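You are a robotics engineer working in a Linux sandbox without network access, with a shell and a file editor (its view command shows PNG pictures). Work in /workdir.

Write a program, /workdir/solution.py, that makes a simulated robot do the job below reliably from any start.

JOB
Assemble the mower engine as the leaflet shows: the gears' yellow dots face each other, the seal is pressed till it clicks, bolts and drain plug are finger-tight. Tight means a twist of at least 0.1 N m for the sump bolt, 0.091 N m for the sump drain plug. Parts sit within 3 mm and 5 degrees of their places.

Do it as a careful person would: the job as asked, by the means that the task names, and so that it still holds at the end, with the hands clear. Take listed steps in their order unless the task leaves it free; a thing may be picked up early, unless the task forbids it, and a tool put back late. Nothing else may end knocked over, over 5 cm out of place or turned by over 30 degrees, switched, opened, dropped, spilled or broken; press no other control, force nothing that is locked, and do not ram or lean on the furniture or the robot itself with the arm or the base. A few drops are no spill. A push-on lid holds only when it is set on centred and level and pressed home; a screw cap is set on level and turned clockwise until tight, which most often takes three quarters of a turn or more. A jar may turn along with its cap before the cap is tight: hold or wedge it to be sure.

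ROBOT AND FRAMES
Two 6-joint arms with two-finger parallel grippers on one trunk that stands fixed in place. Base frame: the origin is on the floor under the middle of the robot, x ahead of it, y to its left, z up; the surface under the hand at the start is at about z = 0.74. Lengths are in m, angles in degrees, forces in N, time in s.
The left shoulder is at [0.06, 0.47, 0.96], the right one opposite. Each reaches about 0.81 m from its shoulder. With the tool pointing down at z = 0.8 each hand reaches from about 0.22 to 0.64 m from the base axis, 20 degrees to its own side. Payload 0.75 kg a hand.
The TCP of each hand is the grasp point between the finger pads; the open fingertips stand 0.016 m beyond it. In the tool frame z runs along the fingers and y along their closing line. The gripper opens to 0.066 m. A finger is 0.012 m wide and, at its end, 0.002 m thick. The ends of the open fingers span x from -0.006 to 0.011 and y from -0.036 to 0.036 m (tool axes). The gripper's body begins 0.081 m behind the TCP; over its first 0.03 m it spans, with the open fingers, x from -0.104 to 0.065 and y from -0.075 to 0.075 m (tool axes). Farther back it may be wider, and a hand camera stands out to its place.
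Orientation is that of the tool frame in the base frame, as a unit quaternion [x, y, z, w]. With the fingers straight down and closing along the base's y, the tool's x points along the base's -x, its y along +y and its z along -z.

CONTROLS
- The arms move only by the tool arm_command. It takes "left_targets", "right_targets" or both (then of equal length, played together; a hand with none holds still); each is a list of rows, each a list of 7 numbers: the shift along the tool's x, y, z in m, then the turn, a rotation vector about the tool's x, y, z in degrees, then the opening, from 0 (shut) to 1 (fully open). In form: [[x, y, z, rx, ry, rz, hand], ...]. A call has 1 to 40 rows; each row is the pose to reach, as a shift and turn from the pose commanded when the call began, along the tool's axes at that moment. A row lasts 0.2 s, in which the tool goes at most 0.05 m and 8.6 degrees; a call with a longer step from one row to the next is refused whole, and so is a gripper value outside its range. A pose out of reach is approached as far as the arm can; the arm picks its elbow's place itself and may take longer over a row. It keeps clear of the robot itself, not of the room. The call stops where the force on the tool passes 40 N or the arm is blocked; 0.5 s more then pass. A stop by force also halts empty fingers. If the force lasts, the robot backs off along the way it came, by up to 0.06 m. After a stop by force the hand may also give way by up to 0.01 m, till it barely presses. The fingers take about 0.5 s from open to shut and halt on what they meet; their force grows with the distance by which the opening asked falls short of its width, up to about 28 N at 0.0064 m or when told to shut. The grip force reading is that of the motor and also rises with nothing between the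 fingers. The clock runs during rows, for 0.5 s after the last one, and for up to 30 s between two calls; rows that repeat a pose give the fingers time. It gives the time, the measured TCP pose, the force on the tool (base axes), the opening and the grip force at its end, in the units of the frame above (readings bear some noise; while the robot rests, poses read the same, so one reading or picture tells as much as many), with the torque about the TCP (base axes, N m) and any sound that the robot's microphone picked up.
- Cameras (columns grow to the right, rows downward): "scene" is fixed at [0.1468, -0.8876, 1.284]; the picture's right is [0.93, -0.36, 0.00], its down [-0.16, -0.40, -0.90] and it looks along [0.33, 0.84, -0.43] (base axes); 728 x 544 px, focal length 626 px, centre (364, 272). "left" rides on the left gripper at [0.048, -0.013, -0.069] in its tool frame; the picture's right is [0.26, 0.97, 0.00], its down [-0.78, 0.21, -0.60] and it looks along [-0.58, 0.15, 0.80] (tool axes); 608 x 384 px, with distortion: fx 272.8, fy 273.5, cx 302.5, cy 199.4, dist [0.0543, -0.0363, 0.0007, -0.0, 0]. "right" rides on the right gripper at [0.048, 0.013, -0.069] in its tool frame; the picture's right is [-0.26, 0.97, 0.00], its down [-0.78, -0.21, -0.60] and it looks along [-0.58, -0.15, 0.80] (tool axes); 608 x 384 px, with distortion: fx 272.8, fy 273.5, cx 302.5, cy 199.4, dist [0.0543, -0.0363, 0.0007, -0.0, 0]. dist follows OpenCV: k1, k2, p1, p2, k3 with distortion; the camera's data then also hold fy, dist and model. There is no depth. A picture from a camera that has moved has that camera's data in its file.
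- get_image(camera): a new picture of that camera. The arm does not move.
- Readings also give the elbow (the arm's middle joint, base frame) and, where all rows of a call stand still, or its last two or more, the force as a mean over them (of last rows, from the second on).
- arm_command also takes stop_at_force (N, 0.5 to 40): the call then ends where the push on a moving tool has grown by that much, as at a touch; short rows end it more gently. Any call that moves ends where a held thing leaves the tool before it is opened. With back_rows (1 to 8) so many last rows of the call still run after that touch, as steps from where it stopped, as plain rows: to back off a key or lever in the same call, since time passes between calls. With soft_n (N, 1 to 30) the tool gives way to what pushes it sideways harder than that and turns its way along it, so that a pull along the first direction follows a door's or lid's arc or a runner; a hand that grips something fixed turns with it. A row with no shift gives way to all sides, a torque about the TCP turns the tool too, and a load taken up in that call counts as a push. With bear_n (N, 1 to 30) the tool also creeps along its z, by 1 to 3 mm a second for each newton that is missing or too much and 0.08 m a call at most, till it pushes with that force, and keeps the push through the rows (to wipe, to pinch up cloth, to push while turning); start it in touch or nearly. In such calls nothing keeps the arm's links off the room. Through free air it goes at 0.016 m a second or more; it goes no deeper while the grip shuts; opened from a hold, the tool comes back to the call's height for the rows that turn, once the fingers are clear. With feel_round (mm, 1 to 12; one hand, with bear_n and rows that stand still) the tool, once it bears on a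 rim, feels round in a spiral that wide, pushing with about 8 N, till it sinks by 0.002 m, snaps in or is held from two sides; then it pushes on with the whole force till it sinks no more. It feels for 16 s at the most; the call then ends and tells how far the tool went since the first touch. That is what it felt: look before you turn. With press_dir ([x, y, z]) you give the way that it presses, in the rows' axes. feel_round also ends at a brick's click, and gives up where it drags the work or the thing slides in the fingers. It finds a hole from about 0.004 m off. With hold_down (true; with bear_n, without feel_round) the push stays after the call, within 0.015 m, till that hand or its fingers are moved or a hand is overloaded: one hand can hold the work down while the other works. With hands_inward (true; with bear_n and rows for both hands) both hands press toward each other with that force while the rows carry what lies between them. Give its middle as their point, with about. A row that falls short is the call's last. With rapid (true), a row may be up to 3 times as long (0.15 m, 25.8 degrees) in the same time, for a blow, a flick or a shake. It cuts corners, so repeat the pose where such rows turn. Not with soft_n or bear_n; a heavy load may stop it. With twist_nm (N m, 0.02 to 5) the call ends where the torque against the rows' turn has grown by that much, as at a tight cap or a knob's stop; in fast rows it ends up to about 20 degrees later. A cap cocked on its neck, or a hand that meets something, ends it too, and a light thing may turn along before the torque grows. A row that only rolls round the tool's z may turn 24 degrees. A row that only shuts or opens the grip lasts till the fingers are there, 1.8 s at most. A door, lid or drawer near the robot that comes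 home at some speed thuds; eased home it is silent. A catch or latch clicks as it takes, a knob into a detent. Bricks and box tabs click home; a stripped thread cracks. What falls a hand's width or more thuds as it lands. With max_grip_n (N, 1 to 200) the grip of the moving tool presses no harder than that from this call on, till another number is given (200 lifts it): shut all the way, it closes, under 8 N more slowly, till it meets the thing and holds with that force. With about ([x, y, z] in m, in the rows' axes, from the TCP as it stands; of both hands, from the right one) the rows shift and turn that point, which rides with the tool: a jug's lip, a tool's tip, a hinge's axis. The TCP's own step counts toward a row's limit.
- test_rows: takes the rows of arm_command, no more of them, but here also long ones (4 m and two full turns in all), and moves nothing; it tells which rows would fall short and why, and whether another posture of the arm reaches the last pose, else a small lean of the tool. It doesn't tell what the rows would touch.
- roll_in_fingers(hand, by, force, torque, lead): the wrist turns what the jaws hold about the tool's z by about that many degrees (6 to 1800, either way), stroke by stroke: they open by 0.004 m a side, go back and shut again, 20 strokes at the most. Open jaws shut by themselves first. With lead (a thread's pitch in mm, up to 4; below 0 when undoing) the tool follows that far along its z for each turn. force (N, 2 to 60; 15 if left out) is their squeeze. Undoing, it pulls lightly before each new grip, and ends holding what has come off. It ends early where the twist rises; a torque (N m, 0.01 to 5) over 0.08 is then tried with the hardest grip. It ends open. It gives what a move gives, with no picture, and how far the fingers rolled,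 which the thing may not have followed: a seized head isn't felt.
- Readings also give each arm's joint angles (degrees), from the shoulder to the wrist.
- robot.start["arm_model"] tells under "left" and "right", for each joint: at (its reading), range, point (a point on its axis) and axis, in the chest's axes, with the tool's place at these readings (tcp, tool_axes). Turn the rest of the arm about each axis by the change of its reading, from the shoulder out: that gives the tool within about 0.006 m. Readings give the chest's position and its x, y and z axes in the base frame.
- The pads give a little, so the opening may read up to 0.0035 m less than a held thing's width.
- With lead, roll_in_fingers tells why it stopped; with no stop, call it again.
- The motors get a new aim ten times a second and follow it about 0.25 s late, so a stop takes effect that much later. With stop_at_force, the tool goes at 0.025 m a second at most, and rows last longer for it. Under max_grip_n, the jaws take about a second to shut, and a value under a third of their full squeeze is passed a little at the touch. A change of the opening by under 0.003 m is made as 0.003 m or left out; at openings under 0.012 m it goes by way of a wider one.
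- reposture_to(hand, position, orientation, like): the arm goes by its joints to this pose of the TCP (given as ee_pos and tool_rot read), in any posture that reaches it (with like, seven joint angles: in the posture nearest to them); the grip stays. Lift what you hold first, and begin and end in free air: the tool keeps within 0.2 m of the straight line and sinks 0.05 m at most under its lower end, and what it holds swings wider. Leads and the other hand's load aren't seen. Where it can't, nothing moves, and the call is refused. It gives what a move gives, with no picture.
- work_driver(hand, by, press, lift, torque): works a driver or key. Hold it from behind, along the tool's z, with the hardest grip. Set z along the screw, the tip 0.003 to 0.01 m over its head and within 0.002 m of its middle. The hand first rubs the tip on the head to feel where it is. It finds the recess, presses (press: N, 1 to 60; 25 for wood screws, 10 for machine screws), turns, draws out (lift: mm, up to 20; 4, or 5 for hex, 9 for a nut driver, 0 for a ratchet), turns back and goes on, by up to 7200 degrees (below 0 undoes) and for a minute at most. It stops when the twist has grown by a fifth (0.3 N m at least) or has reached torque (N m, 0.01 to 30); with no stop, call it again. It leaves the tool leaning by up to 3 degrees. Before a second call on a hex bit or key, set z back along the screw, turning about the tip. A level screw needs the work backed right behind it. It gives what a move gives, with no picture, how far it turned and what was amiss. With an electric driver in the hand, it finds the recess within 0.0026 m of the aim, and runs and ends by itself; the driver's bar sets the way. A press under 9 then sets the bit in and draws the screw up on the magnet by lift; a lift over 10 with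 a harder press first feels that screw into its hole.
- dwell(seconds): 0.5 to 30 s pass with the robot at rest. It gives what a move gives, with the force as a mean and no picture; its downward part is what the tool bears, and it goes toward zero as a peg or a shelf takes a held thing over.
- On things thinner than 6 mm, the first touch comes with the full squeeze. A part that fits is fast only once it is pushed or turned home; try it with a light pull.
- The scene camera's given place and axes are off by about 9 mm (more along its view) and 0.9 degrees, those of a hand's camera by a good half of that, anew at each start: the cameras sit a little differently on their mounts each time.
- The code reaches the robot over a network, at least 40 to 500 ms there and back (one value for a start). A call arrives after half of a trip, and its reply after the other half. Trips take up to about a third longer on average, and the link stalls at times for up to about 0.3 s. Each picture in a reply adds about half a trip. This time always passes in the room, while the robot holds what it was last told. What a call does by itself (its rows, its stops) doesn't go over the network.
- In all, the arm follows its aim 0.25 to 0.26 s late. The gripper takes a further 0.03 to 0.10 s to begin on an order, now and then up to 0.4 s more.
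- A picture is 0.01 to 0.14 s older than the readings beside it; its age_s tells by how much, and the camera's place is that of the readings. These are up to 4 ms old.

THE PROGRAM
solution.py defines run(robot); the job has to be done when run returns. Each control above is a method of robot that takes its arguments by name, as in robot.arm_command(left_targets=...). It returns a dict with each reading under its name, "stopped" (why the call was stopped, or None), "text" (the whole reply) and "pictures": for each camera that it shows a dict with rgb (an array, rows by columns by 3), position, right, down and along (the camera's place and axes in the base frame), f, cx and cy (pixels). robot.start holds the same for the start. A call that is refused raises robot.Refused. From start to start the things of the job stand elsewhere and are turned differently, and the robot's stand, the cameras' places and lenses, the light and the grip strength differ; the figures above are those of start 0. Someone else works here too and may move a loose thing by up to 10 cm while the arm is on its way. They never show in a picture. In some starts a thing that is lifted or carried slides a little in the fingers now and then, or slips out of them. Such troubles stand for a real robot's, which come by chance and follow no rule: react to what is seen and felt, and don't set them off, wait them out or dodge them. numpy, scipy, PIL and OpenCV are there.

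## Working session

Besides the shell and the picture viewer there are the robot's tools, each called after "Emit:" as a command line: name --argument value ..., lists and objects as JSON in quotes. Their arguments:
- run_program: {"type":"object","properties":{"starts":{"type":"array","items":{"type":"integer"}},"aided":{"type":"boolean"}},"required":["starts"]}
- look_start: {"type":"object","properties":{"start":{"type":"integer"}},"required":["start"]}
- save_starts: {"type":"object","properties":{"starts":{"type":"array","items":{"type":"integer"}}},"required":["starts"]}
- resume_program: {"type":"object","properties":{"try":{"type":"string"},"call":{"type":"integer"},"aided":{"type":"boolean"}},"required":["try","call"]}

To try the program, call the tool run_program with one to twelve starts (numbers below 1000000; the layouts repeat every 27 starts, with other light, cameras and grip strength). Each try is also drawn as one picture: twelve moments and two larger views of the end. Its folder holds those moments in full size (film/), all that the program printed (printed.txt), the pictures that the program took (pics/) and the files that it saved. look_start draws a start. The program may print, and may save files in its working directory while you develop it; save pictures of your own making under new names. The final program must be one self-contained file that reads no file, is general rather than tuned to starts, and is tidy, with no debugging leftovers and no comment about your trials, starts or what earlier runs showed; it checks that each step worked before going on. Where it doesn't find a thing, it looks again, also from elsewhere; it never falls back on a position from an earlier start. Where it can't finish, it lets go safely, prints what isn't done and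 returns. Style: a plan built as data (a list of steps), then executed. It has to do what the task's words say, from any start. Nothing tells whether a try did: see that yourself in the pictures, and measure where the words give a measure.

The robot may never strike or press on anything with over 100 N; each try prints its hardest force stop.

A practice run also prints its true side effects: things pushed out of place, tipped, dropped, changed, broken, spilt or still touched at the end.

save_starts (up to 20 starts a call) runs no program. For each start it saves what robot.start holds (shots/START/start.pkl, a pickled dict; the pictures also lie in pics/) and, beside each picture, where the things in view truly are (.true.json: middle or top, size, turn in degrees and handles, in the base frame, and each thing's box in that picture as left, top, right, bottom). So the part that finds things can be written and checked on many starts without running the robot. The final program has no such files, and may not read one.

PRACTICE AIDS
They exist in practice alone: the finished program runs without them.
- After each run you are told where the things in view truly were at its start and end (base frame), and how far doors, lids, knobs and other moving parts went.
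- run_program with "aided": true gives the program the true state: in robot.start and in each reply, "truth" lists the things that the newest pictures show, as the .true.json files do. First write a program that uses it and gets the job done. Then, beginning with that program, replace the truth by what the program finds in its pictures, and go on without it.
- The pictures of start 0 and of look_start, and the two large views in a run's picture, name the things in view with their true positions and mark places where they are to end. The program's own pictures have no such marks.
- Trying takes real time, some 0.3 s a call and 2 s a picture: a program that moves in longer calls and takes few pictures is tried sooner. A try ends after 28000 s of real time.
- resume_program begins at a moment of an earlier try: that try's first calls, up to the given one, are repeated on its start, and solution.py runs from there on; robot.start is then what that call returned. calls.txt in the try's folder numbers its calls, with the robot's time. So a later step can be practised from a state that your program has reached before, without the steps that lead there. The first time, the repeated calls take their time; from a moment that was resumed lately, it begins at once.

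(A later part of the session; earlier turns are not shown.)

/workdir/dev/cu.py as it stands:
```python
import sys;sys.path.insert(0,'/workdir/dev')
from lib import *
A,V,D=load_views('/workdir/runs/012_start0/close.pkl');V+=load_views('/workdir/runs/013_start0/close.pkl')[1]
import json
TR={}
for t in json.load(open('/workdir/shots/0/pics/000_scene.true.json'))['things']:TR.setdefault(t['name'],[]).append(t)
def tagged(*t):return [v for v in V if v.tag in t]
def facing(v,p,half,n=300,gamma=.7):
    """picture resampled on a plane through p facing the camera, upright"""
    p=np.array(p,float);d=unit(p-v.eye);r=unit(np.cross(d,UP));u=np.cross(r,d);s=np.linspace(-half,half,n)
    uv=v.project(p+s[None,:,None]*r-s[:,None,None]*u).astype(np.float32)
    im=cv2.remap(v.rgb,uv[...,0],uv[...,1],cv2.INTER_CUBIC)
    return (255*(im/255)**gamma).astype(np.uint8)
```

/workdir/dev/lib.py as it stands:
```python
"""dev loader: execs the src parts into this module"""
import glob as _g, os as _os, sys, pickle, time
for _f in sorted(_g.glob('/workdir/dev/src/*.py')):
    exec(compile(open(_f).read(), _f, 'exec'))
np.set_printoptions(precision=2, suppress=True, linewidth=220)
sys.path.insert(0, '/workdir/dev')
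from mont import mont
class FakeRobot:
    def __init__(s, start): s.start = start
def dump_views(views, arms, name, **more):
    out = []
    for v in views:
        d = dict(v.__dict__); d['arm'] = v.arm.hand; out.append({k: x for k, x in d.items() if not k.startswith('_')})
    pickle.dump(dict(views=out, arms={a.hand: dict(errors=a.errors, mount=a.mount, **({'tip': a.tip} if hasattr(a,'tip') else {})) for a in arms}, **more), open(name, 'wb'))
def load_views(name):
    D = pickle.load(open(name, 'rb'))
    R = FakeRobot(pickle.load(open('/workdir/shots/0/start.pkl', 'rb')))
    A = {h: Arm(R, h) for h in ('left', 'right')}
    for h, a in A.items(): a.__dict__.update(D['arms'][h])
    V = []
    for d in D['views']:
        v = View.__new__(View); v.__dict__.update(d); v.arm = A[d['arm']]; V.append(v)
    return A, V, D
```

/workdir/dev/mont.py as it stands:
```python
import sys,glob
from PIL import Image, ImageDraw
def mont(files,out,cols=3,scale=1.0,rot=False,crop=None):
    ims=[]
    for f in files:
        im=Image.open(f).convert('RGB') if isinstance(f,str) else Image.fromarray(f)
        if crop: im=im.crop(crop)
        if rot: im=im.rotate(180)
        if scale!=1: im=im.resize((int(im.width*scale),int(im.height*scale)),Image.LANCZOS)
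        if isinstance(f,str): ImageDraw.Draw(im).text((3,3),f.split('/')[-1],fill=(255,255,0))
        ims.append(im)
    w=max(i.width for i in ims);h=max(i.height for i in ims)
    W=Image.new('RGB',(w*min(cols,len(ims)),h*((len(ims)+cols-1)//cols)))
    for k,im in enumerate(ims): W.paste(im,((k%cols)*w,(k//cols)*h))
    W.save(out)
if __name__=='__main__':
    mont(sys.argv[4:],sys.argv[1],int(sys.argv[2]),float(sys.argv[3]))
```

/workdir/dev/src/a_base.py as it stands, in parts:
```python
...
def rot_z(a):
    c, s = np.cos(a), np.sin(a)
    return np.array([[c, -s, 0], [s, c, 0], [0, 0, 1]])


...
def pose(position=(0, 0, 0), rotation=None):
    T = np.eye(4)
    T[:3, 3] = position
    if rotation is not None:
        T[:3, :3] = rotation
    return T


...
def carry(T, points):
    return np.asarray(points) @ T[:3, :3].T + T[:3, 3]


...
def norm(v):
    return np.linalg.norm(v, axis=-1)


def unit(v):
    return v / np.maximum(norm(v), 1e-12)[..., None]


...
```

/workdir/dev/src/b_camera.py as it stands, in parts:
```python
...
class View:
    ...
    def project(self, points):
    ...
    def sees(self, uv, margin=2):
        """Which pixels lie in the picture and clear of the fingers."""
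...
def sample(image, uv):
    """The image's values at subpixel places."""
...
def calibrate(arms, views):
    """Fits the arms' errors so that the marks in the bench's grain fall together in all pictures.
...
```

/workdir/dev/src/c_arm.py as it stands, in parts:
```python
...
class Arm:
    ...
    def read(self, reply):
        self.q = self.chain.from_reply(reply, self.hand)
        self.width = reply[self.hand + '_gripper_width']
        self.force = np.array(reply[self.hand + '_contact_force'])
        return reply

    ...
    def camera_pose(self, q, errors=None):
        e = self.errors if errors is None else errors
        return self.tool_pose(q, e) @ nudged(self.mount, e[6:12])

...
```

View /workdir/v/a.png

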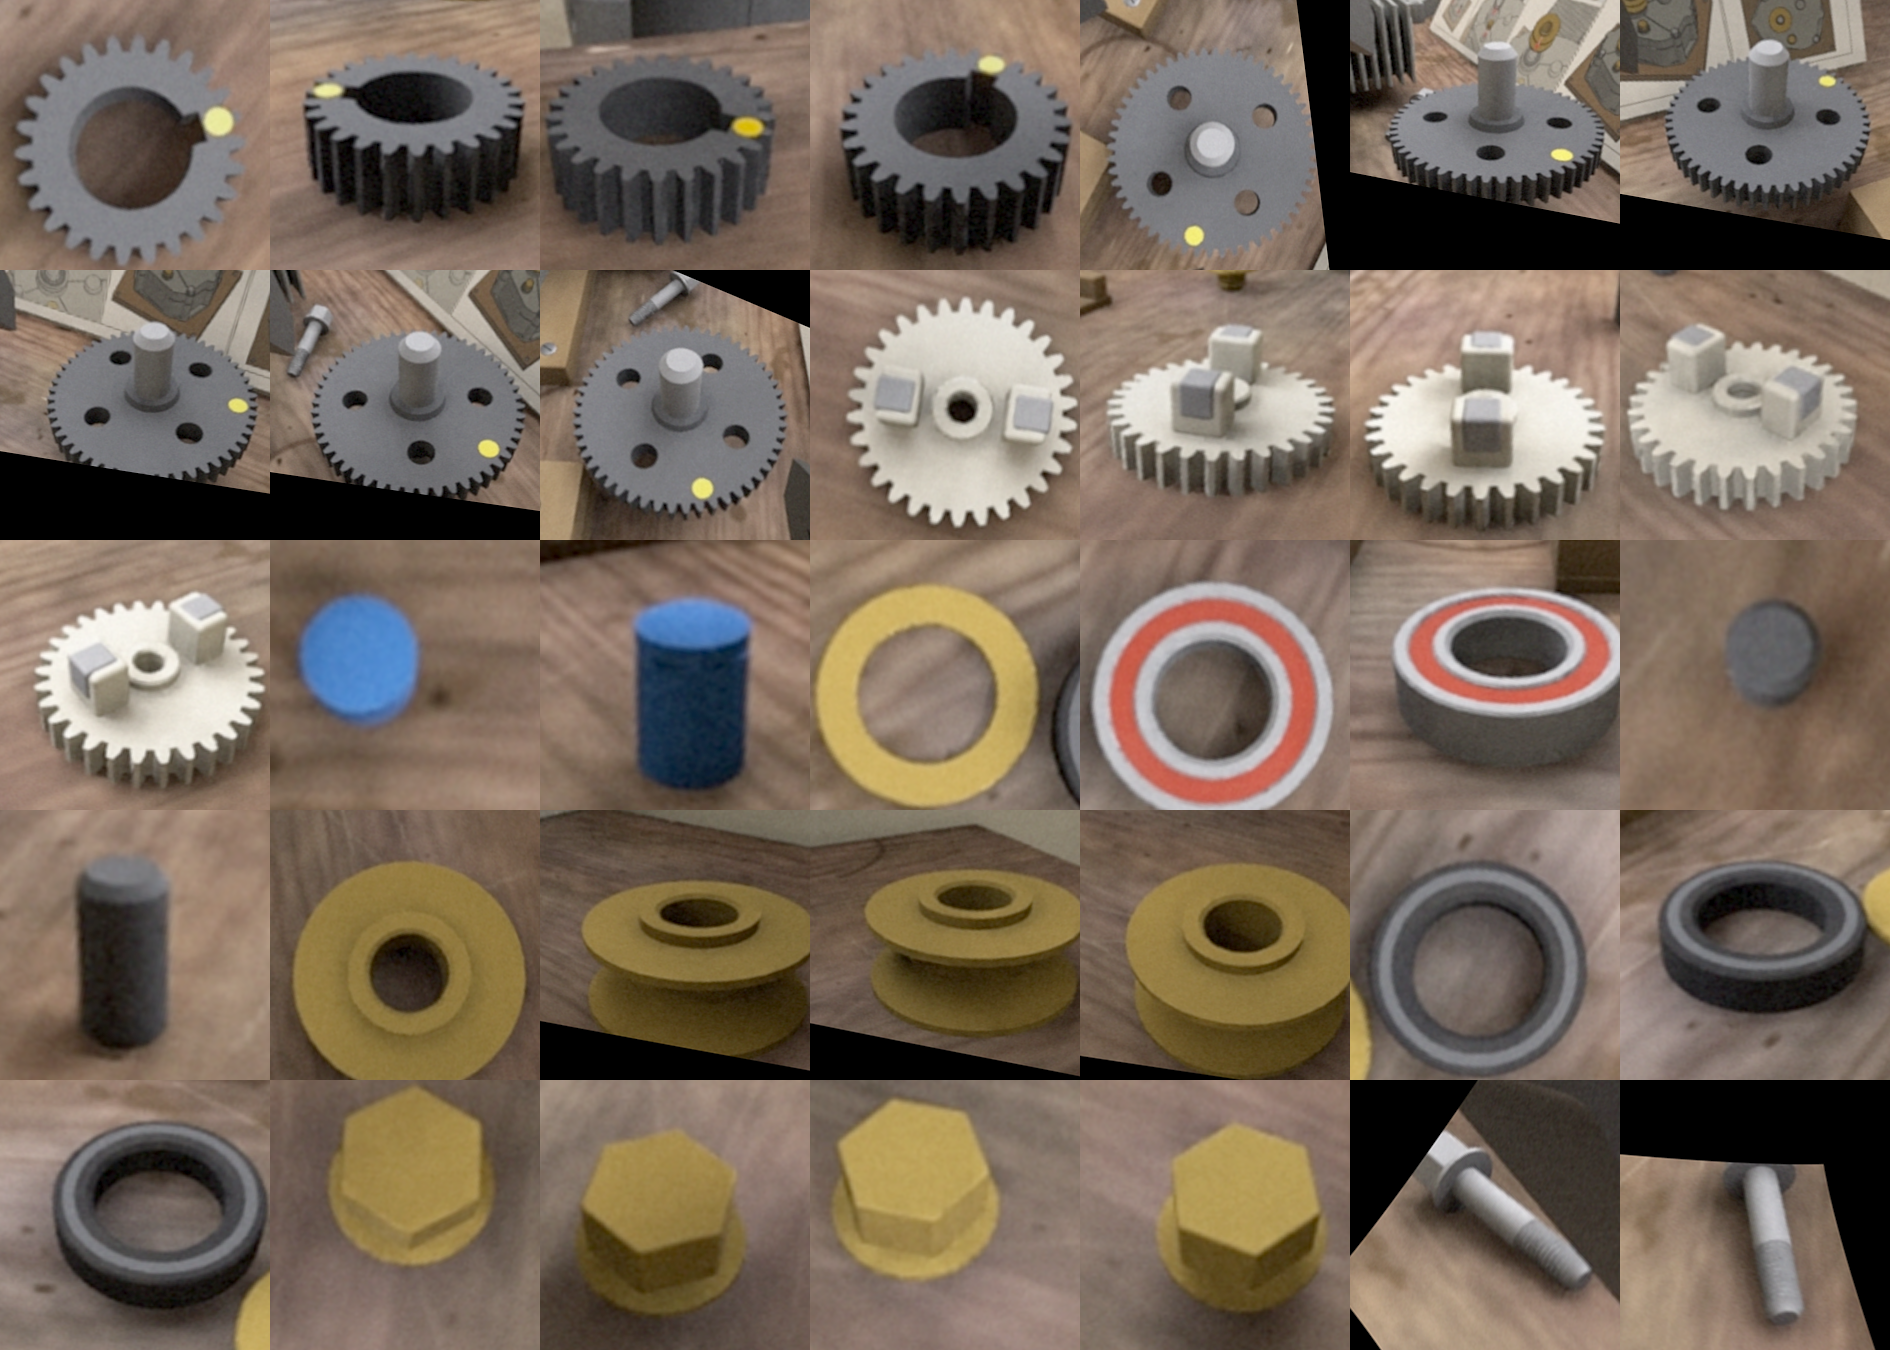

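```bash
cd /workdir; cat >> dev/cu.py <<'E'
def plan(vs,c,z,half,n,power=4,yaw=0,gamma=.8):
    s=np.linspace(-half,half,n);P=carry(pose([c[0],c[1],z],rot_z(yaw)),np.stack([s[None]+0*s[:,None],-s[:,None]+0*s[None],np.zeros((n,n))],-1))
    st=[];ws=[]
    for v in vs:
        uv=v.project(P).astype(np.float32);d=v.eye-P
        ws.append(v.sees(uv,4)*(d[...,2]/norm(d))**power/norm(d)**3);st.append(cv2.remap(v.rgb,uv[...,0],uv[...,1],cv2.INTER_CUBIC))
    ws=np.array(ws,np.float32);im=(np.array(st)*ws[...,None]).sum(0)/(ws.sum(0)[...,None]+1e-9)
    return (255*(im/255)**gamma).astype(np.uint8)
def grid(im,x0,x1,y0,y1,step=5,lab=10):
    im=im.copy();h,w=im.shape[:2]
    X=lambda x:int(round((x-x0)/(x1-x0)*(w-1)));Y=lambda y:int(round((y1-y)/(y1-y0)*(h-1)))
    for x in np.arange(np.ceil(x0/step)*step,x1,step):
        for y in np.arange(np.ceil(y0/step)*step,y1,step):
            big=x%lab==0 and y%lab==0
            cv2.circle(im,(X(x),Y(y)),1 if big else 0,(255,0,0) if big else (0,255,255),-1)
        if x%lab==0:cv2.putText(im,'%d'%x,(X(x)-7,h-4),0,.36,(255,255,0))
    for y in np.arange(np.ceil(y0/lab)*lab,y1,lab):cv2.putText(im,'%d'%y,(1,Y(y)+4),0,.36,(255,255,0))
    return im
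def axial(v,c,r,z0,z1,ppm,gamma=.7):
    d=unit(np.r_[c[:2]-v.eye[:2],0]);rr=np.cross(d,UP)
    s=np.linspace(-r,r,int(2*r*ppm)+1)*MM;t=np.linspace(z1,z0,int((z1-z0)*ppm)+1)*MM
    uv=v.project(np.r_[c[:2],BENCH]+s[None,:,None]*rr+t[:,None,None]*UP).astype(np.float32)
    return grid((255*(cv2.remap(v.rgb,uv[...,0],uv[...,1],cv2.INTER_CUBIC)/255)**gamma).astype(np.uint8),-r,r,z0,z1)
def lowest(p,vs=None,far=.25,margin=25):
    p=np.array(p);return sorted([v for v in (vs or V) if v.sees(v.project(p),margin) and norm(v.eye-p)<far and (p-v.eye)@v.T[:3,2]>0],key=lambda v:unit(v.eye-p)[2])
E
cat > /tmp/t.py <<'E'
import sys;sys.path.insert(0,'/workdir/dev')
from cu import *
c=np.array([.4505,.0815]);vs=tagged('engine','key','gov','bore')
a=grid(plan(vs,c+[0,-.01],.812,.1,950,2),-100,100,-110,90)
cc=np.array(TR['sump cover'][0]['centre']);b=grid(plan(tagged('cover'),cc,.768,.1,950,12,68*DEG),-100,100,-100,100)
mont([a,b],'/workdir/v/a.png',2)
out=[axial(v,c,25,50,150,8) for v in lowest([*c,.83],far=.3)[6:8]]+[axial(v,c,25,50,150,8) for v in (tagged('key')[4],tagged('key')[2])]
mont(out,'/workdir/v/b.png',4)
E
python /tmp/t.py
```

```text
(no output)
```

View /workdir/v/a.png

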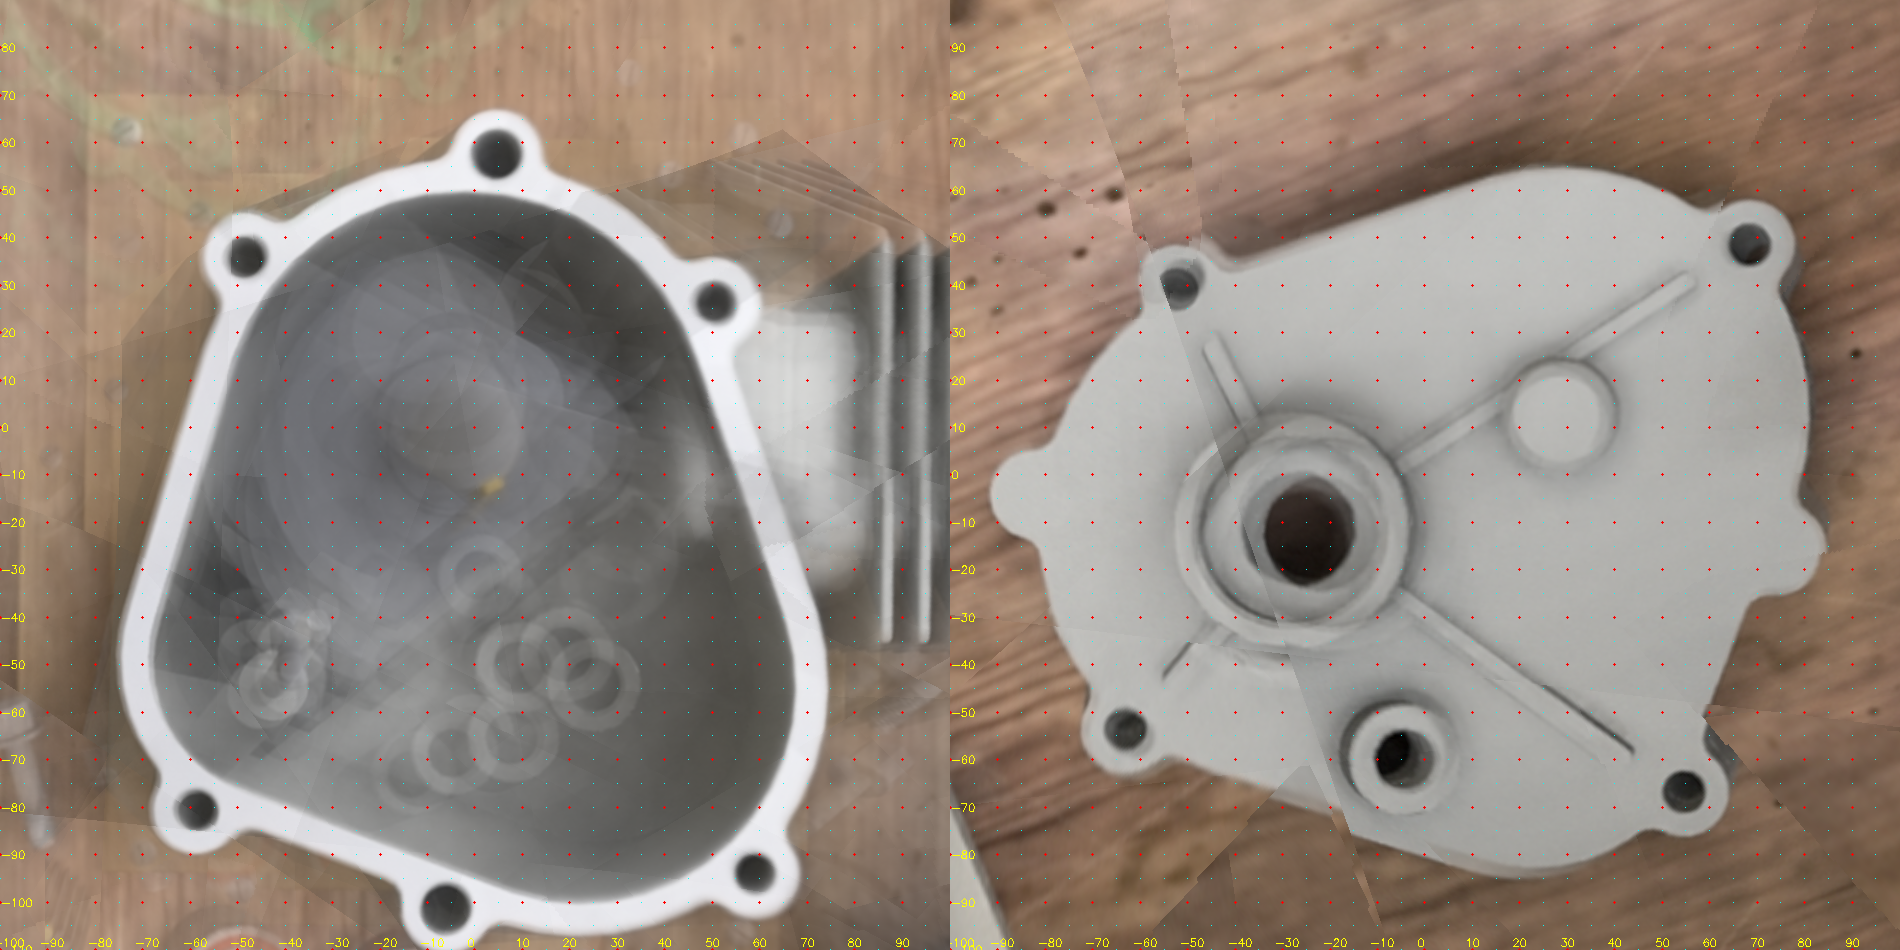

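View /workdir/v/b.png

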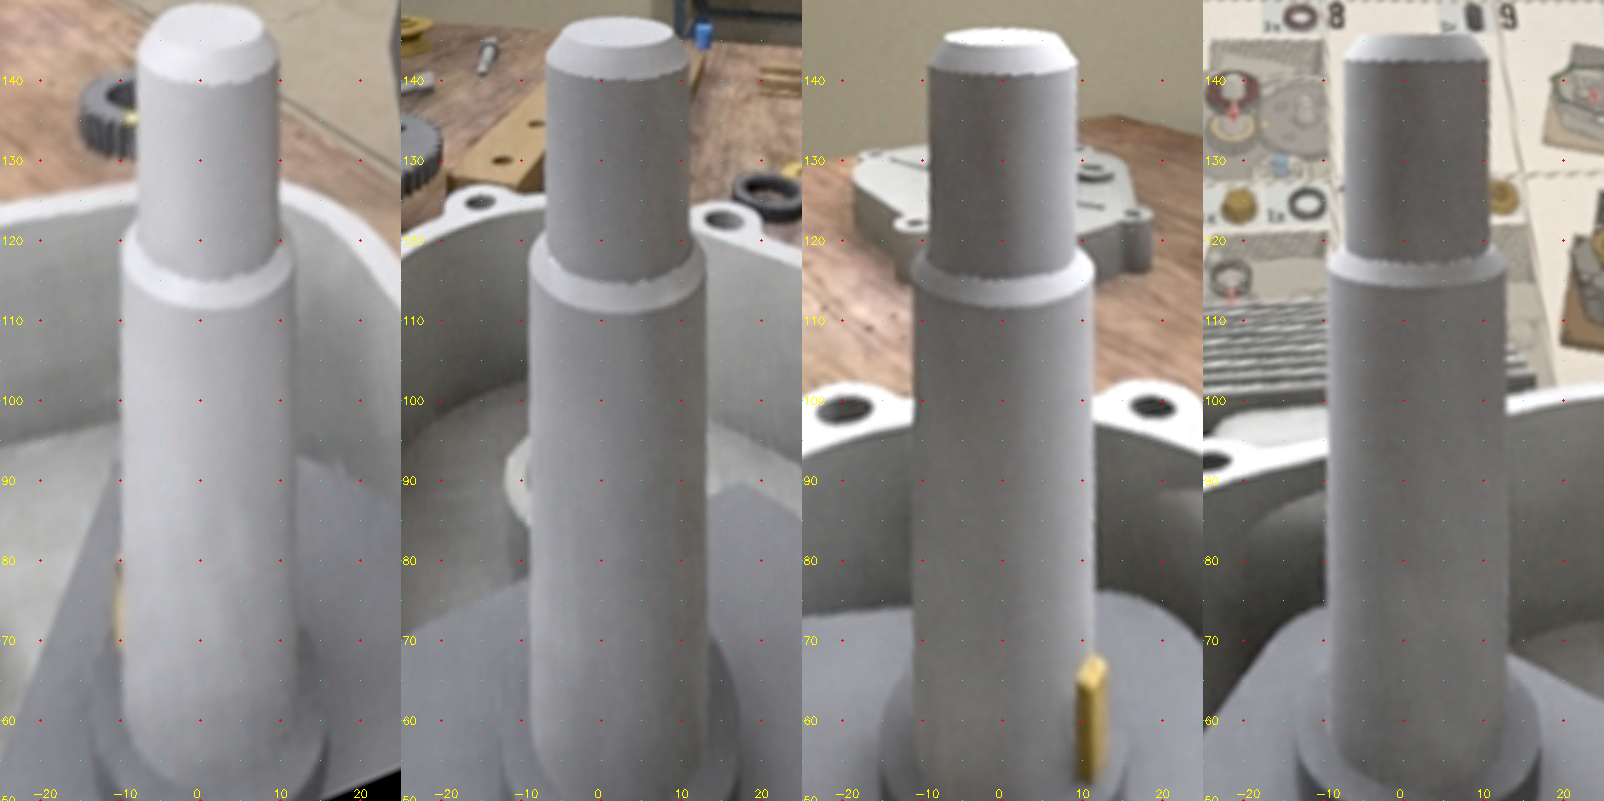

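```bash
cd /workdir; cat > /tmp/t.py <<'E'
import sys;sys.path.insert(0,'/workdir/dev')
from cu import *
from scipy.optimize import least_squares
c=np.array([.4505,.0815]);vs=tagged('engine','key','gov','bore')
def circ(vs,c,r,z,mask=None,R=3,minel=.3,it=6):
    """fit one circle (mm, world xy in mm) to edges"""
    p=np.array([*c,r,z],float)
    for k in range(it):
        Js=[];es=[];ws=[]
        for v in vs:
            a=np.linspace(0,2*np.pi,60,endpoint=False);u=np.c_[np.cos(a),np.sin(a),0*a]
            P=(np.r_[p[:2],p[3]]+u*p[2])*MM+UP*BENCH
            if unit(v.eye-P.mean(0))[2]<minel:continue
            uv=v.project(P);ok=v.sees(uv,6)
            if mask:ok&=mask(u,unit((v.eye-P)*[1,1,0]))
            if ok.sum()<5:continue
            P,uv,u=P[ok],uv[ok],u[ok];t=unit(v.project(P+np.cross(UP,u)*1e-5)-uv);n=np.c_[t[:,1],-t[:,0]]
            s=np.arange(-R,R+.01,.25);im=cv2.GaussianBlur(v.rgb.astype(np.float32),(0,0),.6)
            pr=sample(im,uv[:,None]+n[:,None]*(s[:,None]+.5))-sample(im,uv[:,None]+n[:,None]*(s[:,None]-.5));g=norm(pr)
            i=(g*np.exp(-(s/(R*.8))**2)).argmax(1);w=g[np.arange(len(i)),i];gg=np.maximum(g-.6*w[:,None],0)*(np.abs(s-s[i][:,None])<1.3);e=(gg*s).sum(1)/gg.sum(1)
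            J=np.stack([((v.project(P+d*1e-5)-uv)*n).sum(1)*100 for d in ([1,0,0]+0*u,[0,1,0]+0*u,u,UP+0*u)],1)
            Js.append(J);es.append(e);ws.append(np.minimum(w/15,1))
        J=np.vstack(Js);e=np.concatenate(es);w=np.concatenate(ws)/(1+(e/(1.2 if k<3 else .5))**2)
        p+=np.linalg.solve((J.T*w)@J+np.eye(4)*.5,(J.T*w)@e)
    return p,np.sqrt((w*e*e).sum()/w.sum()),w.mean()
C=c*1e3;near=lambda u,d:(u*d).sum(1)>.1;far=lambda u,d:(u*d).sum(1)<-.1
top,_,_=circ(tagged('engine','key','gov','top'),C+[.3,-2.3],6.5,146,minel=.1);O=top[:2];print('top',top)
def show(n,vs,xy,r,z,O=O,**k):
    p,e,w=circ(vs,O+xy,r,z,**k);print(n,p-[*O,0,0],'%.2f %.2f'%(e,w));return p
if __name__=='__main__':
  al=tagged('engine','key','gov','top','bore')
  for r,z in((9,142.5),(9,118.5),(11,116.5),(11,59),(15,59)):show('crank',al,[0,0],r,z,mask=near,minel=.1)
  for xy,r in(((5,60),5.3),((-6,-99),5.3),((-48,38),4.2),((50.5,28.7),4.2),((59,-91.5),4.2),((-58.5,-78),4.2)):show('hole',vs,xy,r,72,mask=near)
  im=plan(vs,O*MM,.812,.12,2400,2,gamma=1);g=cv2.GaussianBlur(im[...,2].astype(np.float32),(0,0),2);cv2.imwrite('/tmp/rim.png',im)
  out=[grid(plan(tagged('engine','gov','bore'),O*MM+[.022,-.053],BENCH+z*MM,.02,300,2),2,42,-73,-33) for z in (20,23,26,29,32,35)]
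  out+=[grid(plan(tagged('engine','gov','bore'),O*MM+[-.04,-.048],BENCH+z*MM,.02,300,2),-60,-20,-68,-28) for z in (59,62,65,78,81,84)]
  cc=np.array(TR['sump cover'][0]['centre'])
  out+=[grid(plan(tagged('cover'),cc+rot_z(68*DEG)@[-.02,-.03,0],BENCH+z*MM,.05,300,2,68*DEG),-70,30,-80,20,10,20) for z in (27,29,31,34,37,41)]
  mont(out,'/workdir/v/a.png',6)
E
cp /tmp/t.py dev/circ.py; python dev/circ.py
```

```text
top [449.03  80.1    7.   145.71]
crank [ -0.35   0.13   9.1  142.73] 0.50 0.50
crank [ -0.25   0.17   9.24 119.64] 0.48 0.51
crank [ -0.43   0.13  11.23 117.61] 0.49 0.50
crank [-0.04 -0.47 10.09 56.51] 0.73 0.23
crank [-0.51 -0.09 15.28 61.62] 0.41 0.54
hole [ 6.35 59.32  5.24 71.33] 0.41 0.58
hole [  -4.53 -100.13    5.38   71.68] 0.38 0.63
hole [-46.46  37.76   4.18  70.97] 0.41 0.58
hole [52.87 27.7   4.48 71.44] 0.42 0.54
hole [ 60.68 -92.63   4.09  71.4 ] 0.32 0.70
hole [-57.35 -79.42   4.54  71.59] 0.38 0.58
```

View /workdir/v/a.png

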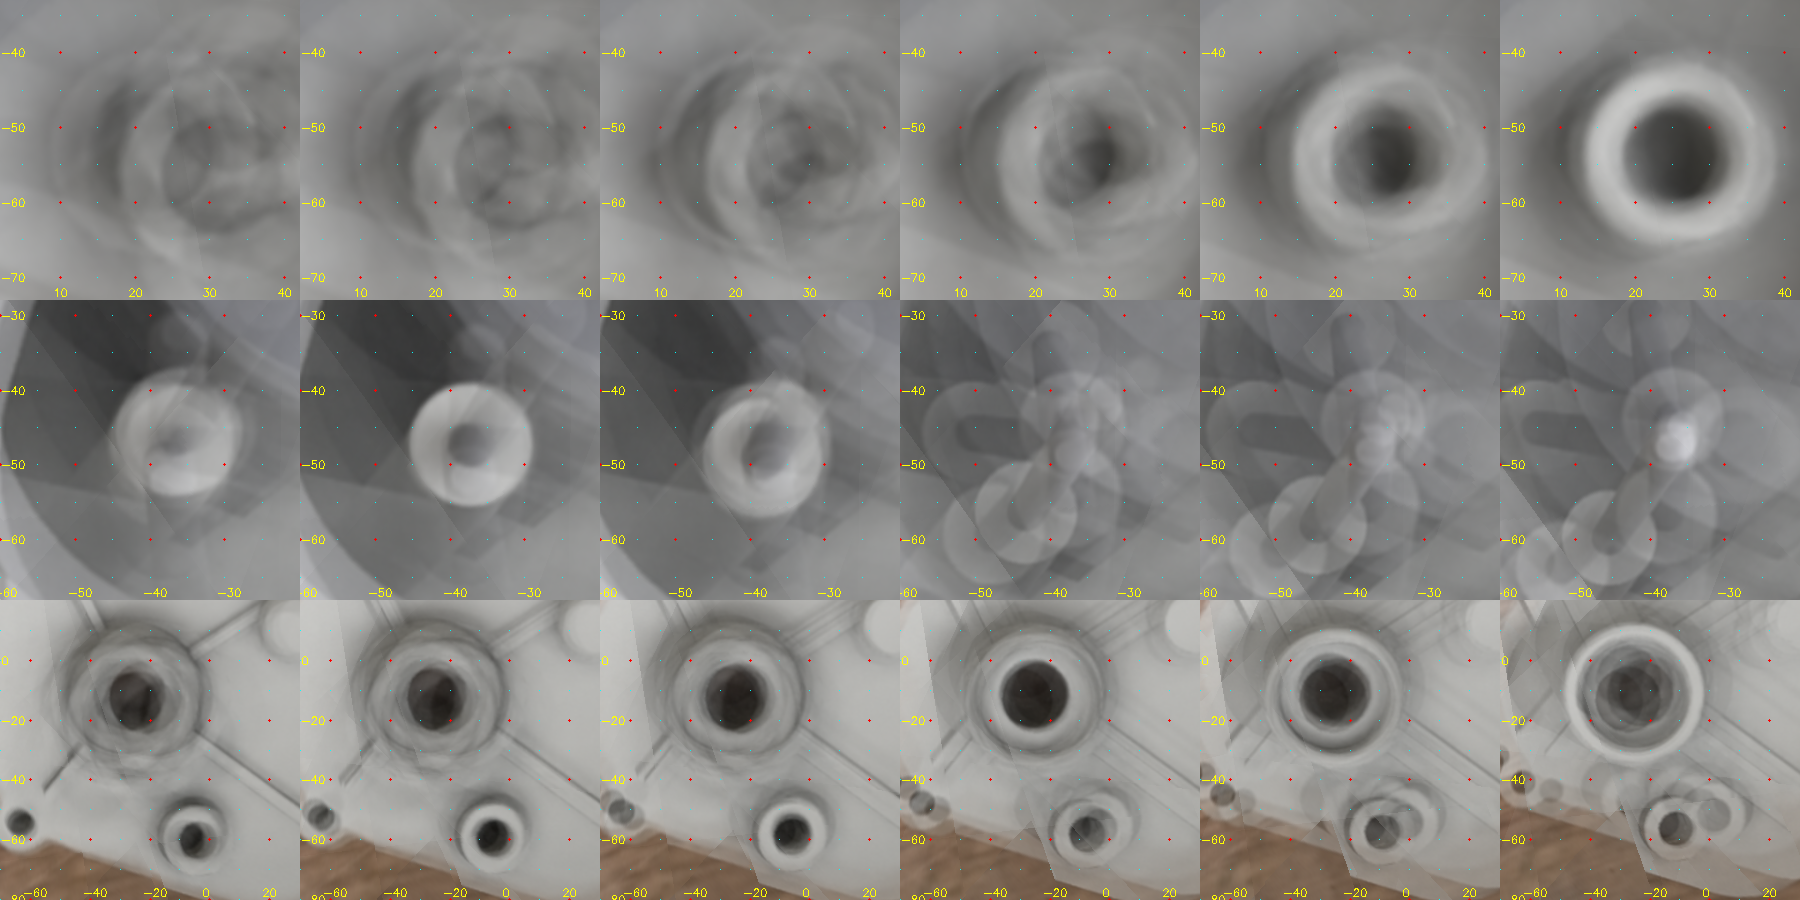

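```bash
cd /workdir; cat > /tmp/t.py <<'E'
import sys;sys.path.insert(0,'/workdir/dev')
from cu import *
V=[v for v in V if v.tag!='grip']
for v in V:v.arm=A[v.arm.hand]
T0=[v.T.copy() for v in V];e0={h:a.errors.copy() for h,a in A.items()}
import lib
gm=lib.grain_marks
lib.grain_marks=lambda v,w: gm(v,w) if v.T[2,2]<-.45 else None
print(calibrate(list(A.values()),V))
for h,a in A.items():
    d=a.errors-e0[h];print(h,d[:6]/DEG,d[6:9]/MM,d[9:15]/DEG,d[15:18]/MM,d[18:20]/DEG,d[20:]/MM)
for tag in dict.fromkeys(v.tag for v in V):
    g=np.array([gap(t,v.T) for t,v in zip(T0,V) if v.tag==tag])/np.repeat([MM,DEG],3);g2=np.array([gap(v.arm.camera_pose(v.q),v.T) for v in V if v.tag==tag])/np.repeat([MM,DEG],3)
    print(tag,g.mean(0),g.std(0),'res',g2.std(0))
dump_views(V,A.values(),'/workdir/data/close0.pkl')
E
export OMP_NUM_THREADS=1 OPENBLAS_NUM_THREADS=1; time python /tmp/t.py
```

```text
0.00012506095684469828
left [-0.02  0.12 -0.03 -0.01 -0.01 -0.02] [-0.13  0.11  0.32] [-0.02 -0.01  0.   -0.01 -0.02  0.06] [ 0.03 -0.08  0.78] [0.01 0.01] [-0.27 -0.04]
right [-0.   -0.03  0.11 -0.01  0.04  0.01] [ 0.06 -0.05 -0.05] [-0.   -0.04  0.    0.01 -0.05 -0.07] [-0.03  0.08 -0.33] [ 0.03 -0.03] [-0.2   0.26]
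survey [   0.47   -0.03 -165.72   -0.2    -1.04   -0.02] [  1.36   0.3  951.48   1.2    5.99   0.05] res [0.12 0.14 0.16 0.02 0.03 0.02]
engine [ 0.26 -0.1   0.01  0.02 -0.01  0.  ] [0.29 0.2  0.1  0.04 0.03 0.05] res [0.19 0.08 0.07 0.03 0.02 0.04]
key [ 0.44 -0.    0.01  0.02 -0.03  0.  ] [0.12 0.25 0.05 0.01 0.03 0.02] res [0.07 0.08 0.05 0.01 0.02 0.03]
top [ 0.37  0.01  0.04  0.02 -0.    0.  ] [0.15 0.26 0.09 0.01 0.02 0.02] res [0.04 0.02 0.02 0.   0.   0.01]
gov [ 0.29  0.2  -0.    0.03 -0.    0.01] [0.29 0.26 0.14 0.01 0.03 0.03] res [0.14 0.14 0.1  0.01 0.01 0.03]
bore [ 0.25  0.18 -0.    0.02 -0.02  0.03] [0.22 0.29 0.07 0.01 0.01 0.03] res [0.2  0.22 0.03 0.   0.   0.03]
cover [ 0.25  0.17 -0.15  0.05 -0.01  0.03] [0.48 0.23 0.22 0.04 0.04 0.06] res [0.39 0.09 0.15 0.04 0.03 0.06]
gasket [ 0.16 -0.02 -0.05  0.02  0.03 -0.  ] [0.19 0.26 0.07 0.02 0.02 0.02] res [0.06 0.12 0.01 0.   0.01 0.01]
sump drain plug [-0.2   0.09 -0.65  0.02  0.03 -0.01] [0.16 0.04 0.03 0.04 0.05 0.02] res [0.15 0.04 0.03 0.01 0.01 0.02]
rack [ 0.07  0.12 -0.37  0.   -0.02 -0.  ] [0.07 0.14 0.14 0.05 0.04 0.02] res [0.04 0.11 0.11 0.   0.01 0.01]
rail [-0.21  0.06 -0.69  0.01  0.02 -0.  ] [0.05 0.11 0.04 0.08 0.04 0.02] res [0.   0.02 0.06 0.   0.01 0.01]
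timing gear [ 0.01  0.03 -0.61 -0.04  0.    0.  ] [0.05 0.16 0.05 0.06 0.06 0.02] res [0.04 0.12 0.05 0.02 0.   0.01]
camshaft [-0.08 -0.04 -0.45  0.04 -0.07  0.  ] [0.33 0.37 0.17 0.05 0.11 0.03] res [0.35 0.34 0.16 0.04 0.11 0.02]
governor gear [-0.11 -0.04 -0.58 -0.03  0.03 -0.  ] [0.12 0.13 0.07 0.07 0.06 0.02] res [0.05 0.02 0.03 0.01 0.   0.01]
governor sleeve [-0.03  0.11 -0.65  0.03  0.04  0.  ] [0.13 0.08 0.1  0.07 0.04 0.03] res [0.09 0.04 0.09 0.01 0.02 0.01]
thrust washer [-0.07  0.04 -0.56 -0.05 -0.01 -0.02] [0.04 0.09 0.04 0.04 0.04 0.01] res [0.02 0.01 0.   0.01 0.   0.  ]
ball bearing [ 0.11  0.05 -0.54 -0.01 -0.03 -0.02] [0.03 0.07 0.02 0.02 0.04 0.01] res [0.04 0.01 0.04 0.01 0.   0.01]
dowel pin [-0.25 -0.12 -0.65 -0.02  0.02 -0.01] [0.14 0.22 0.03 0.09 0.06 0.02] res [0.04 0.09 0.04 0.01 0.   0.  ]
drive pulley [ 0.06  0.06 -0.47  0.02 -0.02 -0.01] [0.04 0.04 0.14 0.03 0.03 0.02] res [0.06 0.05 0.13 0.01 0.   0.  ]
oil seal [-0.05  0.06 -0.63 -0.06 -0.02 -0.03] [0.1  0.13 0.12 0.02 0.09 0.02] res [0.08 0.14 0.11 0.04 0.05 0.02]
real	0m27.900s
user	0m30.198s
sys	0m1.163s
```

```bash
cd /workdir; python - <<'E'
s=open('dev/cu.py').read()
s=s.replace("A,V,D=load_views('/workdir/runs/012_start0/close.pkl');V+=load_views('/workdir/runs/013_start0/close.pkl')[1]","A,V,D=load_views('/workdir/data/close0.pkl');V=[v for v in V if v.eye[2]>.75]")
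open('dev/cu.py','w').write(s)
s=open('dev/circ.py').read()
s=s[:s.index("if __name__")].replace("C+[.3,-2.3],6.5,146","C+[-1.2,-1.4],7,146")
open('dev/circ.py','w').write(s)
E
cat > /tmp/t.py <<'E'
import sys;sys.path.insert(0,'/workdir/dev')
from circ import *
al=tagged('engine','key','gov','top','bore')
for r,z in((9,142.5),(9,119.5),(11,117.5),(15,62)):show('crank',al,[0,0],r,z,mask=near,minel=.1,R=2)
for xy,r in(((6.3,59.3),5.3),((-4.5,-100),5.3),((-46.5,37.8),4.2),((52.9,27.7),4.2),((60.7,-92.6),4.2),((-57.4,-79.4),4.2)):
    show('hole',vs,xy,r,71.5,mask=lambda u,d:(u*d).sum(1)>-2,R=2)
    o=unit(np.array([*xy,0])-[0,-25,0]);show('   boss',vs,xy,9.3,71.5,mask=lambda u,d:u@o>.1,R=2)
show('cam',vs,(24.5,-53),12,36);show('cam',vs,(24.5,-53),7.5,36,R=2);show('gov',vs,(-37,-47),8,62);show('gov',al,(-37,-47),2,86,R=2,minel=.2)
cv=tagged('cover');cc=np.array(TR['sump cover'][0]['centre'][:2])*1e3;Rm=rot_z(68*DEG)[:2,:2]
p,_,_=circ(cv,cc+Rm@[-24,-11.5],23,41);O2=p[:2];print('cover boss',p)
H=[]
for xy,r,z in(((-24,-11.5),18.5,41),((-24,-11.5),11.5,34),((-24,-11.5),17.5,34),((-4.5,-59),11.5,30),((-4.5,-59),6.5,30),((28,13),10,30),((-52,39),4.5,26),((68,48.5),4.5,26),((-63,-53.5),4.5,26),((54.5,-66.5),4.5,26)):
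    H.append(show('cover',cv,cc+Rm@xy-O2,r,z,O=O2,R=3.5)[:2]-O2)
pickle.dump((O,O2,H),open('/tmp/o.pkl','wb'))
for n,cs in (('timing gear',[(11.3,14)]),('camshaft',[(5.5,76),(7,74),(10,52)]),('governor gear',[(5.5,10),(3,10)]),('governor sleeve',[(6.2,18),(6,0)]),('thrust washer',[(17.5,2),(11.3,2)]),('ball bearing',[(21,12),(18.3,12),(14,12),(11.3,12)]),('dowel pin',[(4,20),(5,18.5),(4,0)]),('drive pulley',[(26,20),(13,23),(9.3,23),(26,0)]),('oil seal',[(17.5,8),(16.5,8),(14,8),(11,4)]),('sump drain plug',[(10.5,12)])):
    c=np.array(TR[n][0]['centre'][:2])*1e3;c=circ(tagged(n),c,*cs[0],R=6)[0][:2]
    for r,z in cs:show(n,tagged(n),[0,0],r,z,O=c,R=2,mask=near if z==0 or (n,r) in(('dowel pin',5),('camshaft',7),('camshaft',10),('sump drain plug',10.5)) else None)
    TR[n][0]['c']=c;print('   off truth',c-np.array(TR[n][0]['centre'][:2])*1e3)
pickle.dump(TR,open('/tmp/tr.pkl','wb'))
E
python /tmp/t.py
```

```text
top [448.95  80.23   6.88 145.98]
crank [ -0.01   0.05   9.05 142.88] 0.40 0.60
crank [ -0.02   0.11   9.21 119.91] 0.41 0.58
crank [ -0.02   0.07  11.07 117.81] 0.41 0.58
crank [ 0.01 -0.02 14.92 61.58] 0.31 0.65
hole [ 6.79 59.1   5.2  71.67] 0.28 0.75
   boss [ 6.82 59.04  9.41 71.66] 0.28 0.74
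hole [ -4.21 -99.84   5.18  71.75] 0.27 0.78
   boss [ -3.97 -99.66   9.63  71.76] 0.34 0.67
hole [-46.13  37.45   4.26  71.65] 0.32 0.68
   boss [-45.86  37.28   9.56  71.72] 0.34 0.68
hole [52.87 27.51  4.23 71.65] 0.30 0.68
   boss [52.49 27.44  9.57 71.8 ] 0.37 0.62
hole [ 60.83 -92.35   4.16  71.78] 0.25 0.79
   boss [ 60.84 -92.36   9.46  71.8 ] 0.23 0.81
hole [-56.77 -79.16   4.29  71.74] 0.24 0.75
   boss [-56.64 -78.98   9.55  71.75] 0.23 0.75
cam [ 24.3  -53.29  12.3   39.46] 0.33 0.66
cam [ 24.22 -53.3    7.15  38.62] 0.28 0.73
gov [-37.1  -47.35   8.1   62.82] 0.35 0.58
gov [-36.59 -46.98   2.57  85.82] 0.55 0.39
cover boss [643.45 343.76  22.88  40.3 ]
cover [-0.12  0.05 18.36 39.73] 0.40 0.61
cover [-0.07  0.01 11.39 34.52] 0.31 0.72
cover [ 0.03  1.3  17.69 35.03] 0.74 0.31
cover [50.23  0.38 11.32 30.35] 0.43 0.55
cover [50.13  0.44  6.12 30.31] 0.27 0.77
cover [-2.2  58.56 10.   32.63] 0.32 0.59
cover [-59.4   -5.31   4.56  24.75] 0.27 0.77
cover [-21.16 108.73   4.46  24.65] 0.25 0.80
cover [ 28.51 -52.32   4.47  24.64] 0.31 0.72
cover [82.51 51.6   4.43 24.71] 0.27 0.77
timing gear [-0.   -0.   11.19 13.98] 0.22 0.80
   off truth [ 1.38 -2.95]
camshaft [ 0.08  0.23  5.56 76.94] 0.58 0.22
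camshaft [ 0.59 -0.56  6.95 74.1 ] 0.63 0.18
camshaft [-0.03 -0.42 10.18 52.43] 0.61 0.15
   off truth [0.07 0.95]
governor gear [ 0.17 -0.2   5.59  9.67] 0.64 0.32
governor gear [-0.28  0.02  3.48 10.51] 0.70 0.27
   off truth [ 0.39 -0.82]
governor sleeve [ 0.   -0.57  6.2  18.61] 0.62 0.26
governor sleeve [-0.34  0.07  5.49 -1.02] 0.58 0.20
   off truth [ 0.27 -1.14]
thrust washer [ 0.06 -0.1  17.84  1.76] 0.32 0.71
thrust washer [ 0.   -0.14 11.43  1.85] 0.29 0.75
   off truth [ 1.24 -3.71]
ball bearing [ 0.84 -1.51 20.66 11.78] 0.64 0.38
ball bearing [ 0.05  0.48 18.07 11.8 ] 0.65 0.35
ball bearing [-0.13  0.77 14.6  12.37] 0.74 0.29
ball bearing [ 0.32 -0.74 11.72 12.11] 0.63 0.34
   off truth [ 0.57 -1.52]
dowel pin [-0.25 -0.57  4.11 19.92] 0.42 0.46
dowel pin [-0.47 -0.92  5.08 18.52] 0.31 0.62
dowel pin [-0.46 -0.72  4.65  0.57] 0.27 0.68
   off truth [-0.55 -1.84]
drive pulley [ 0.1  -0.04 26.06 19.77] 0.72 0.12
drive pulley [ 0.04 -0.3  13.02 22.85] 0.65 0.15
drive pulley [-0.69 -0.07  9.42 23.5 ] 0.69 0.14
drive pulley [-0.32 -0.17 26.07  0.08] 0.56 0.14
   off truth [ 0.12 -0.07]
oil seal [-0.2   0.01 16.94  7.91] 0.62 0.35
oil seal [ 0.23 -0.53 16.26  7.69] 0.58 0.42
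oil seal [-0.   -0.08 13.92  8.14] 0.65 0.34
oil seal [ 0.42 -0.38 10.97  3.54] 0.70 0.26
   off truth [ 0.5 -1.5]
sump drain plug [-0.08 -0.4  10.24 11.57] 0.65 0.16
   off truth [ 0.09 -0.71]
```

```bash
cd /workdir; cat > /tmp/t.py <<'E'
import sys;sys.path.insert(0,'/workdir/dev')
from circ import *
for n,cs in (('timing gear',[(11.3,14)]),('camshaft',[(5.5,76),(7,74),(10,52)]),('governor gear',[(5.5,10),(3,10)]),('governor sleeve',[(6.2,18),(6,0)]),('thrust washer',[(17.5,2),(11.3,2)]),('ball bearing',[(21,12),(18.3,12),(14,12),(11.3,12)]),('dowel pin',[(4,20),(5,18.5),(4,0)]),('drive pulley',[(26,20),(13,23),(9.3,23),(26,0)]),('oil seal',[(17.5,8),(16.5,8),(14,8),(11,4)]),('sump drain plug',[(10.5,12)])):
    c0=np.array(TR[n][0]['centre'][:2])*1e3;c=c0+[1.2,-3.2]+np.array([-(c0[1]+160),c0[0]-370])*-.003
    c=circ(tagged(n),c,*cs[0],R=4,it=10)[0][:2]
    for r,z in cs:show(n,tagged(n),[0,0],r,z,O=c,R=2,it=10,mask=near if z==0 or (n,r) in(('dowel pin',5),('camshaft',7),('camshaft',10),('sump drain plug',10.5)) else None)
    TR[n][0]['c']=c;print('   off truth',c-c0)
pickle.dump(TR,open('/tmp/tr.pkl','wb'))
c=lambda n:TR[n][0]['c']*MM
out=[grid(plan(tagged(n),c(n),BENCH+z*MM,h*MM,460,8),-h,h,-h,h) for n,z,h in(('timing gear',14,23),('camshaft',50,43),('governor gear',8,25),('governor gear',19,25))]
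out+=[axial(lowest([*c(n),BENCH+z*MM],far=.4)[k],c(n),r,-5,z1,ppm) for n,z,r,z1,ppm,k in(('camshaft',40,42,80,5.4,0),('camshaft',40,42,80,5.4,2),('sump drain plug',10,15,25,15,0),('governor gear',10,25,30,9,0))]
mont(out,'/workdir/v/a.png',4)
E
python /tmp/t.py
```

```text
top [448.95  80.23   6.88 145.98]
timing gear [-0.   -0.   11.19 13.98] 0.22 0.80
   off truth [ 1.38 -2.95]
camshaft [-0.12 -0.15  4.65 76.08] 0.37 0.61
camshaft [-0.09 -0.15  7.07 72.95] 0.34 0.68
camshaft [-0.24 -0.81 10.53 52.36] 0.59 0.26
   off truth [ 2.25 -5.98]
governor gear [-0.01 -0.01  6.3  10.6 ] 0.40 0.53
governor gear [-0.15 -0.02  3.24 10.67] 0.37 0.62
   off truth [ 0.57 -3.56]
governor sleeve [ 0.    0.    6.07 16.89] 0.24 0.81
governor sleeve [-0.06  0.06  5.78  0.07] 0.29 0.74
   off truth [-1.  -4.6]
thrust washer [-0.   -0.   17.84  1.74] 0.32 0.71
thrust washer [-0.05 -0.04 11.43  1.85] 0.29 0.75
   off truth [ 1.3  -3.81]
ball bearing [-0.03 -0.01 20.48 11.73] 0.53 0.47
ball bearing [ 0.99 -1.22 19.09 11.85] 0.25 0.80
ball bearing [-0.05 -0.35 13.24 12.08] 0.53 0.47
ball bearing [ 0.72 -1.31 11.12 11.22] 0.20 0.87
   off truth [ 1.4 -3.4]
dowel pin [-0.34 -0.36  3.87 19.92] 0.28 0.58
dowel pin [-0.41 -0.42  5.04 18.49] 0.30 0.64
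dowel pin [-0.38 -0.22  4.67  0.58] 0.27 0.68
   off truth [-0.63 -2.35]
drive pulley [-0.   -0.   27.02 20.01] 0.22 0.83
drive pulley [ 0.04 -0.02 13.95 22.86] 0.27 0.49
drive pulley [-0.03 -0.    9.13 22.06] 0.27 0.77
drive pulley [ 0.01  0.01 26.99  1.99] 0.24 0.64
   off truth [-1.08 -8.04]
oil seal [ 0.13 -0.01 17.15  7.56] 0.49 0.50
oil seal [-0.31 -0.86 16.26  7.99] 0.15 0.91
oil seal [-0.31 -0.83 14.26  8.  ] 0.11 0.95
oil seal [ 0.27  0.01 11.47  3.24] 0.69 0.28
   off truth [ 1.63 -3.21]
sump drain plug [ 0.03  0.13  9.81 11.19] 0.52 0.34
   off truth [ 0.71 -3.25]
```

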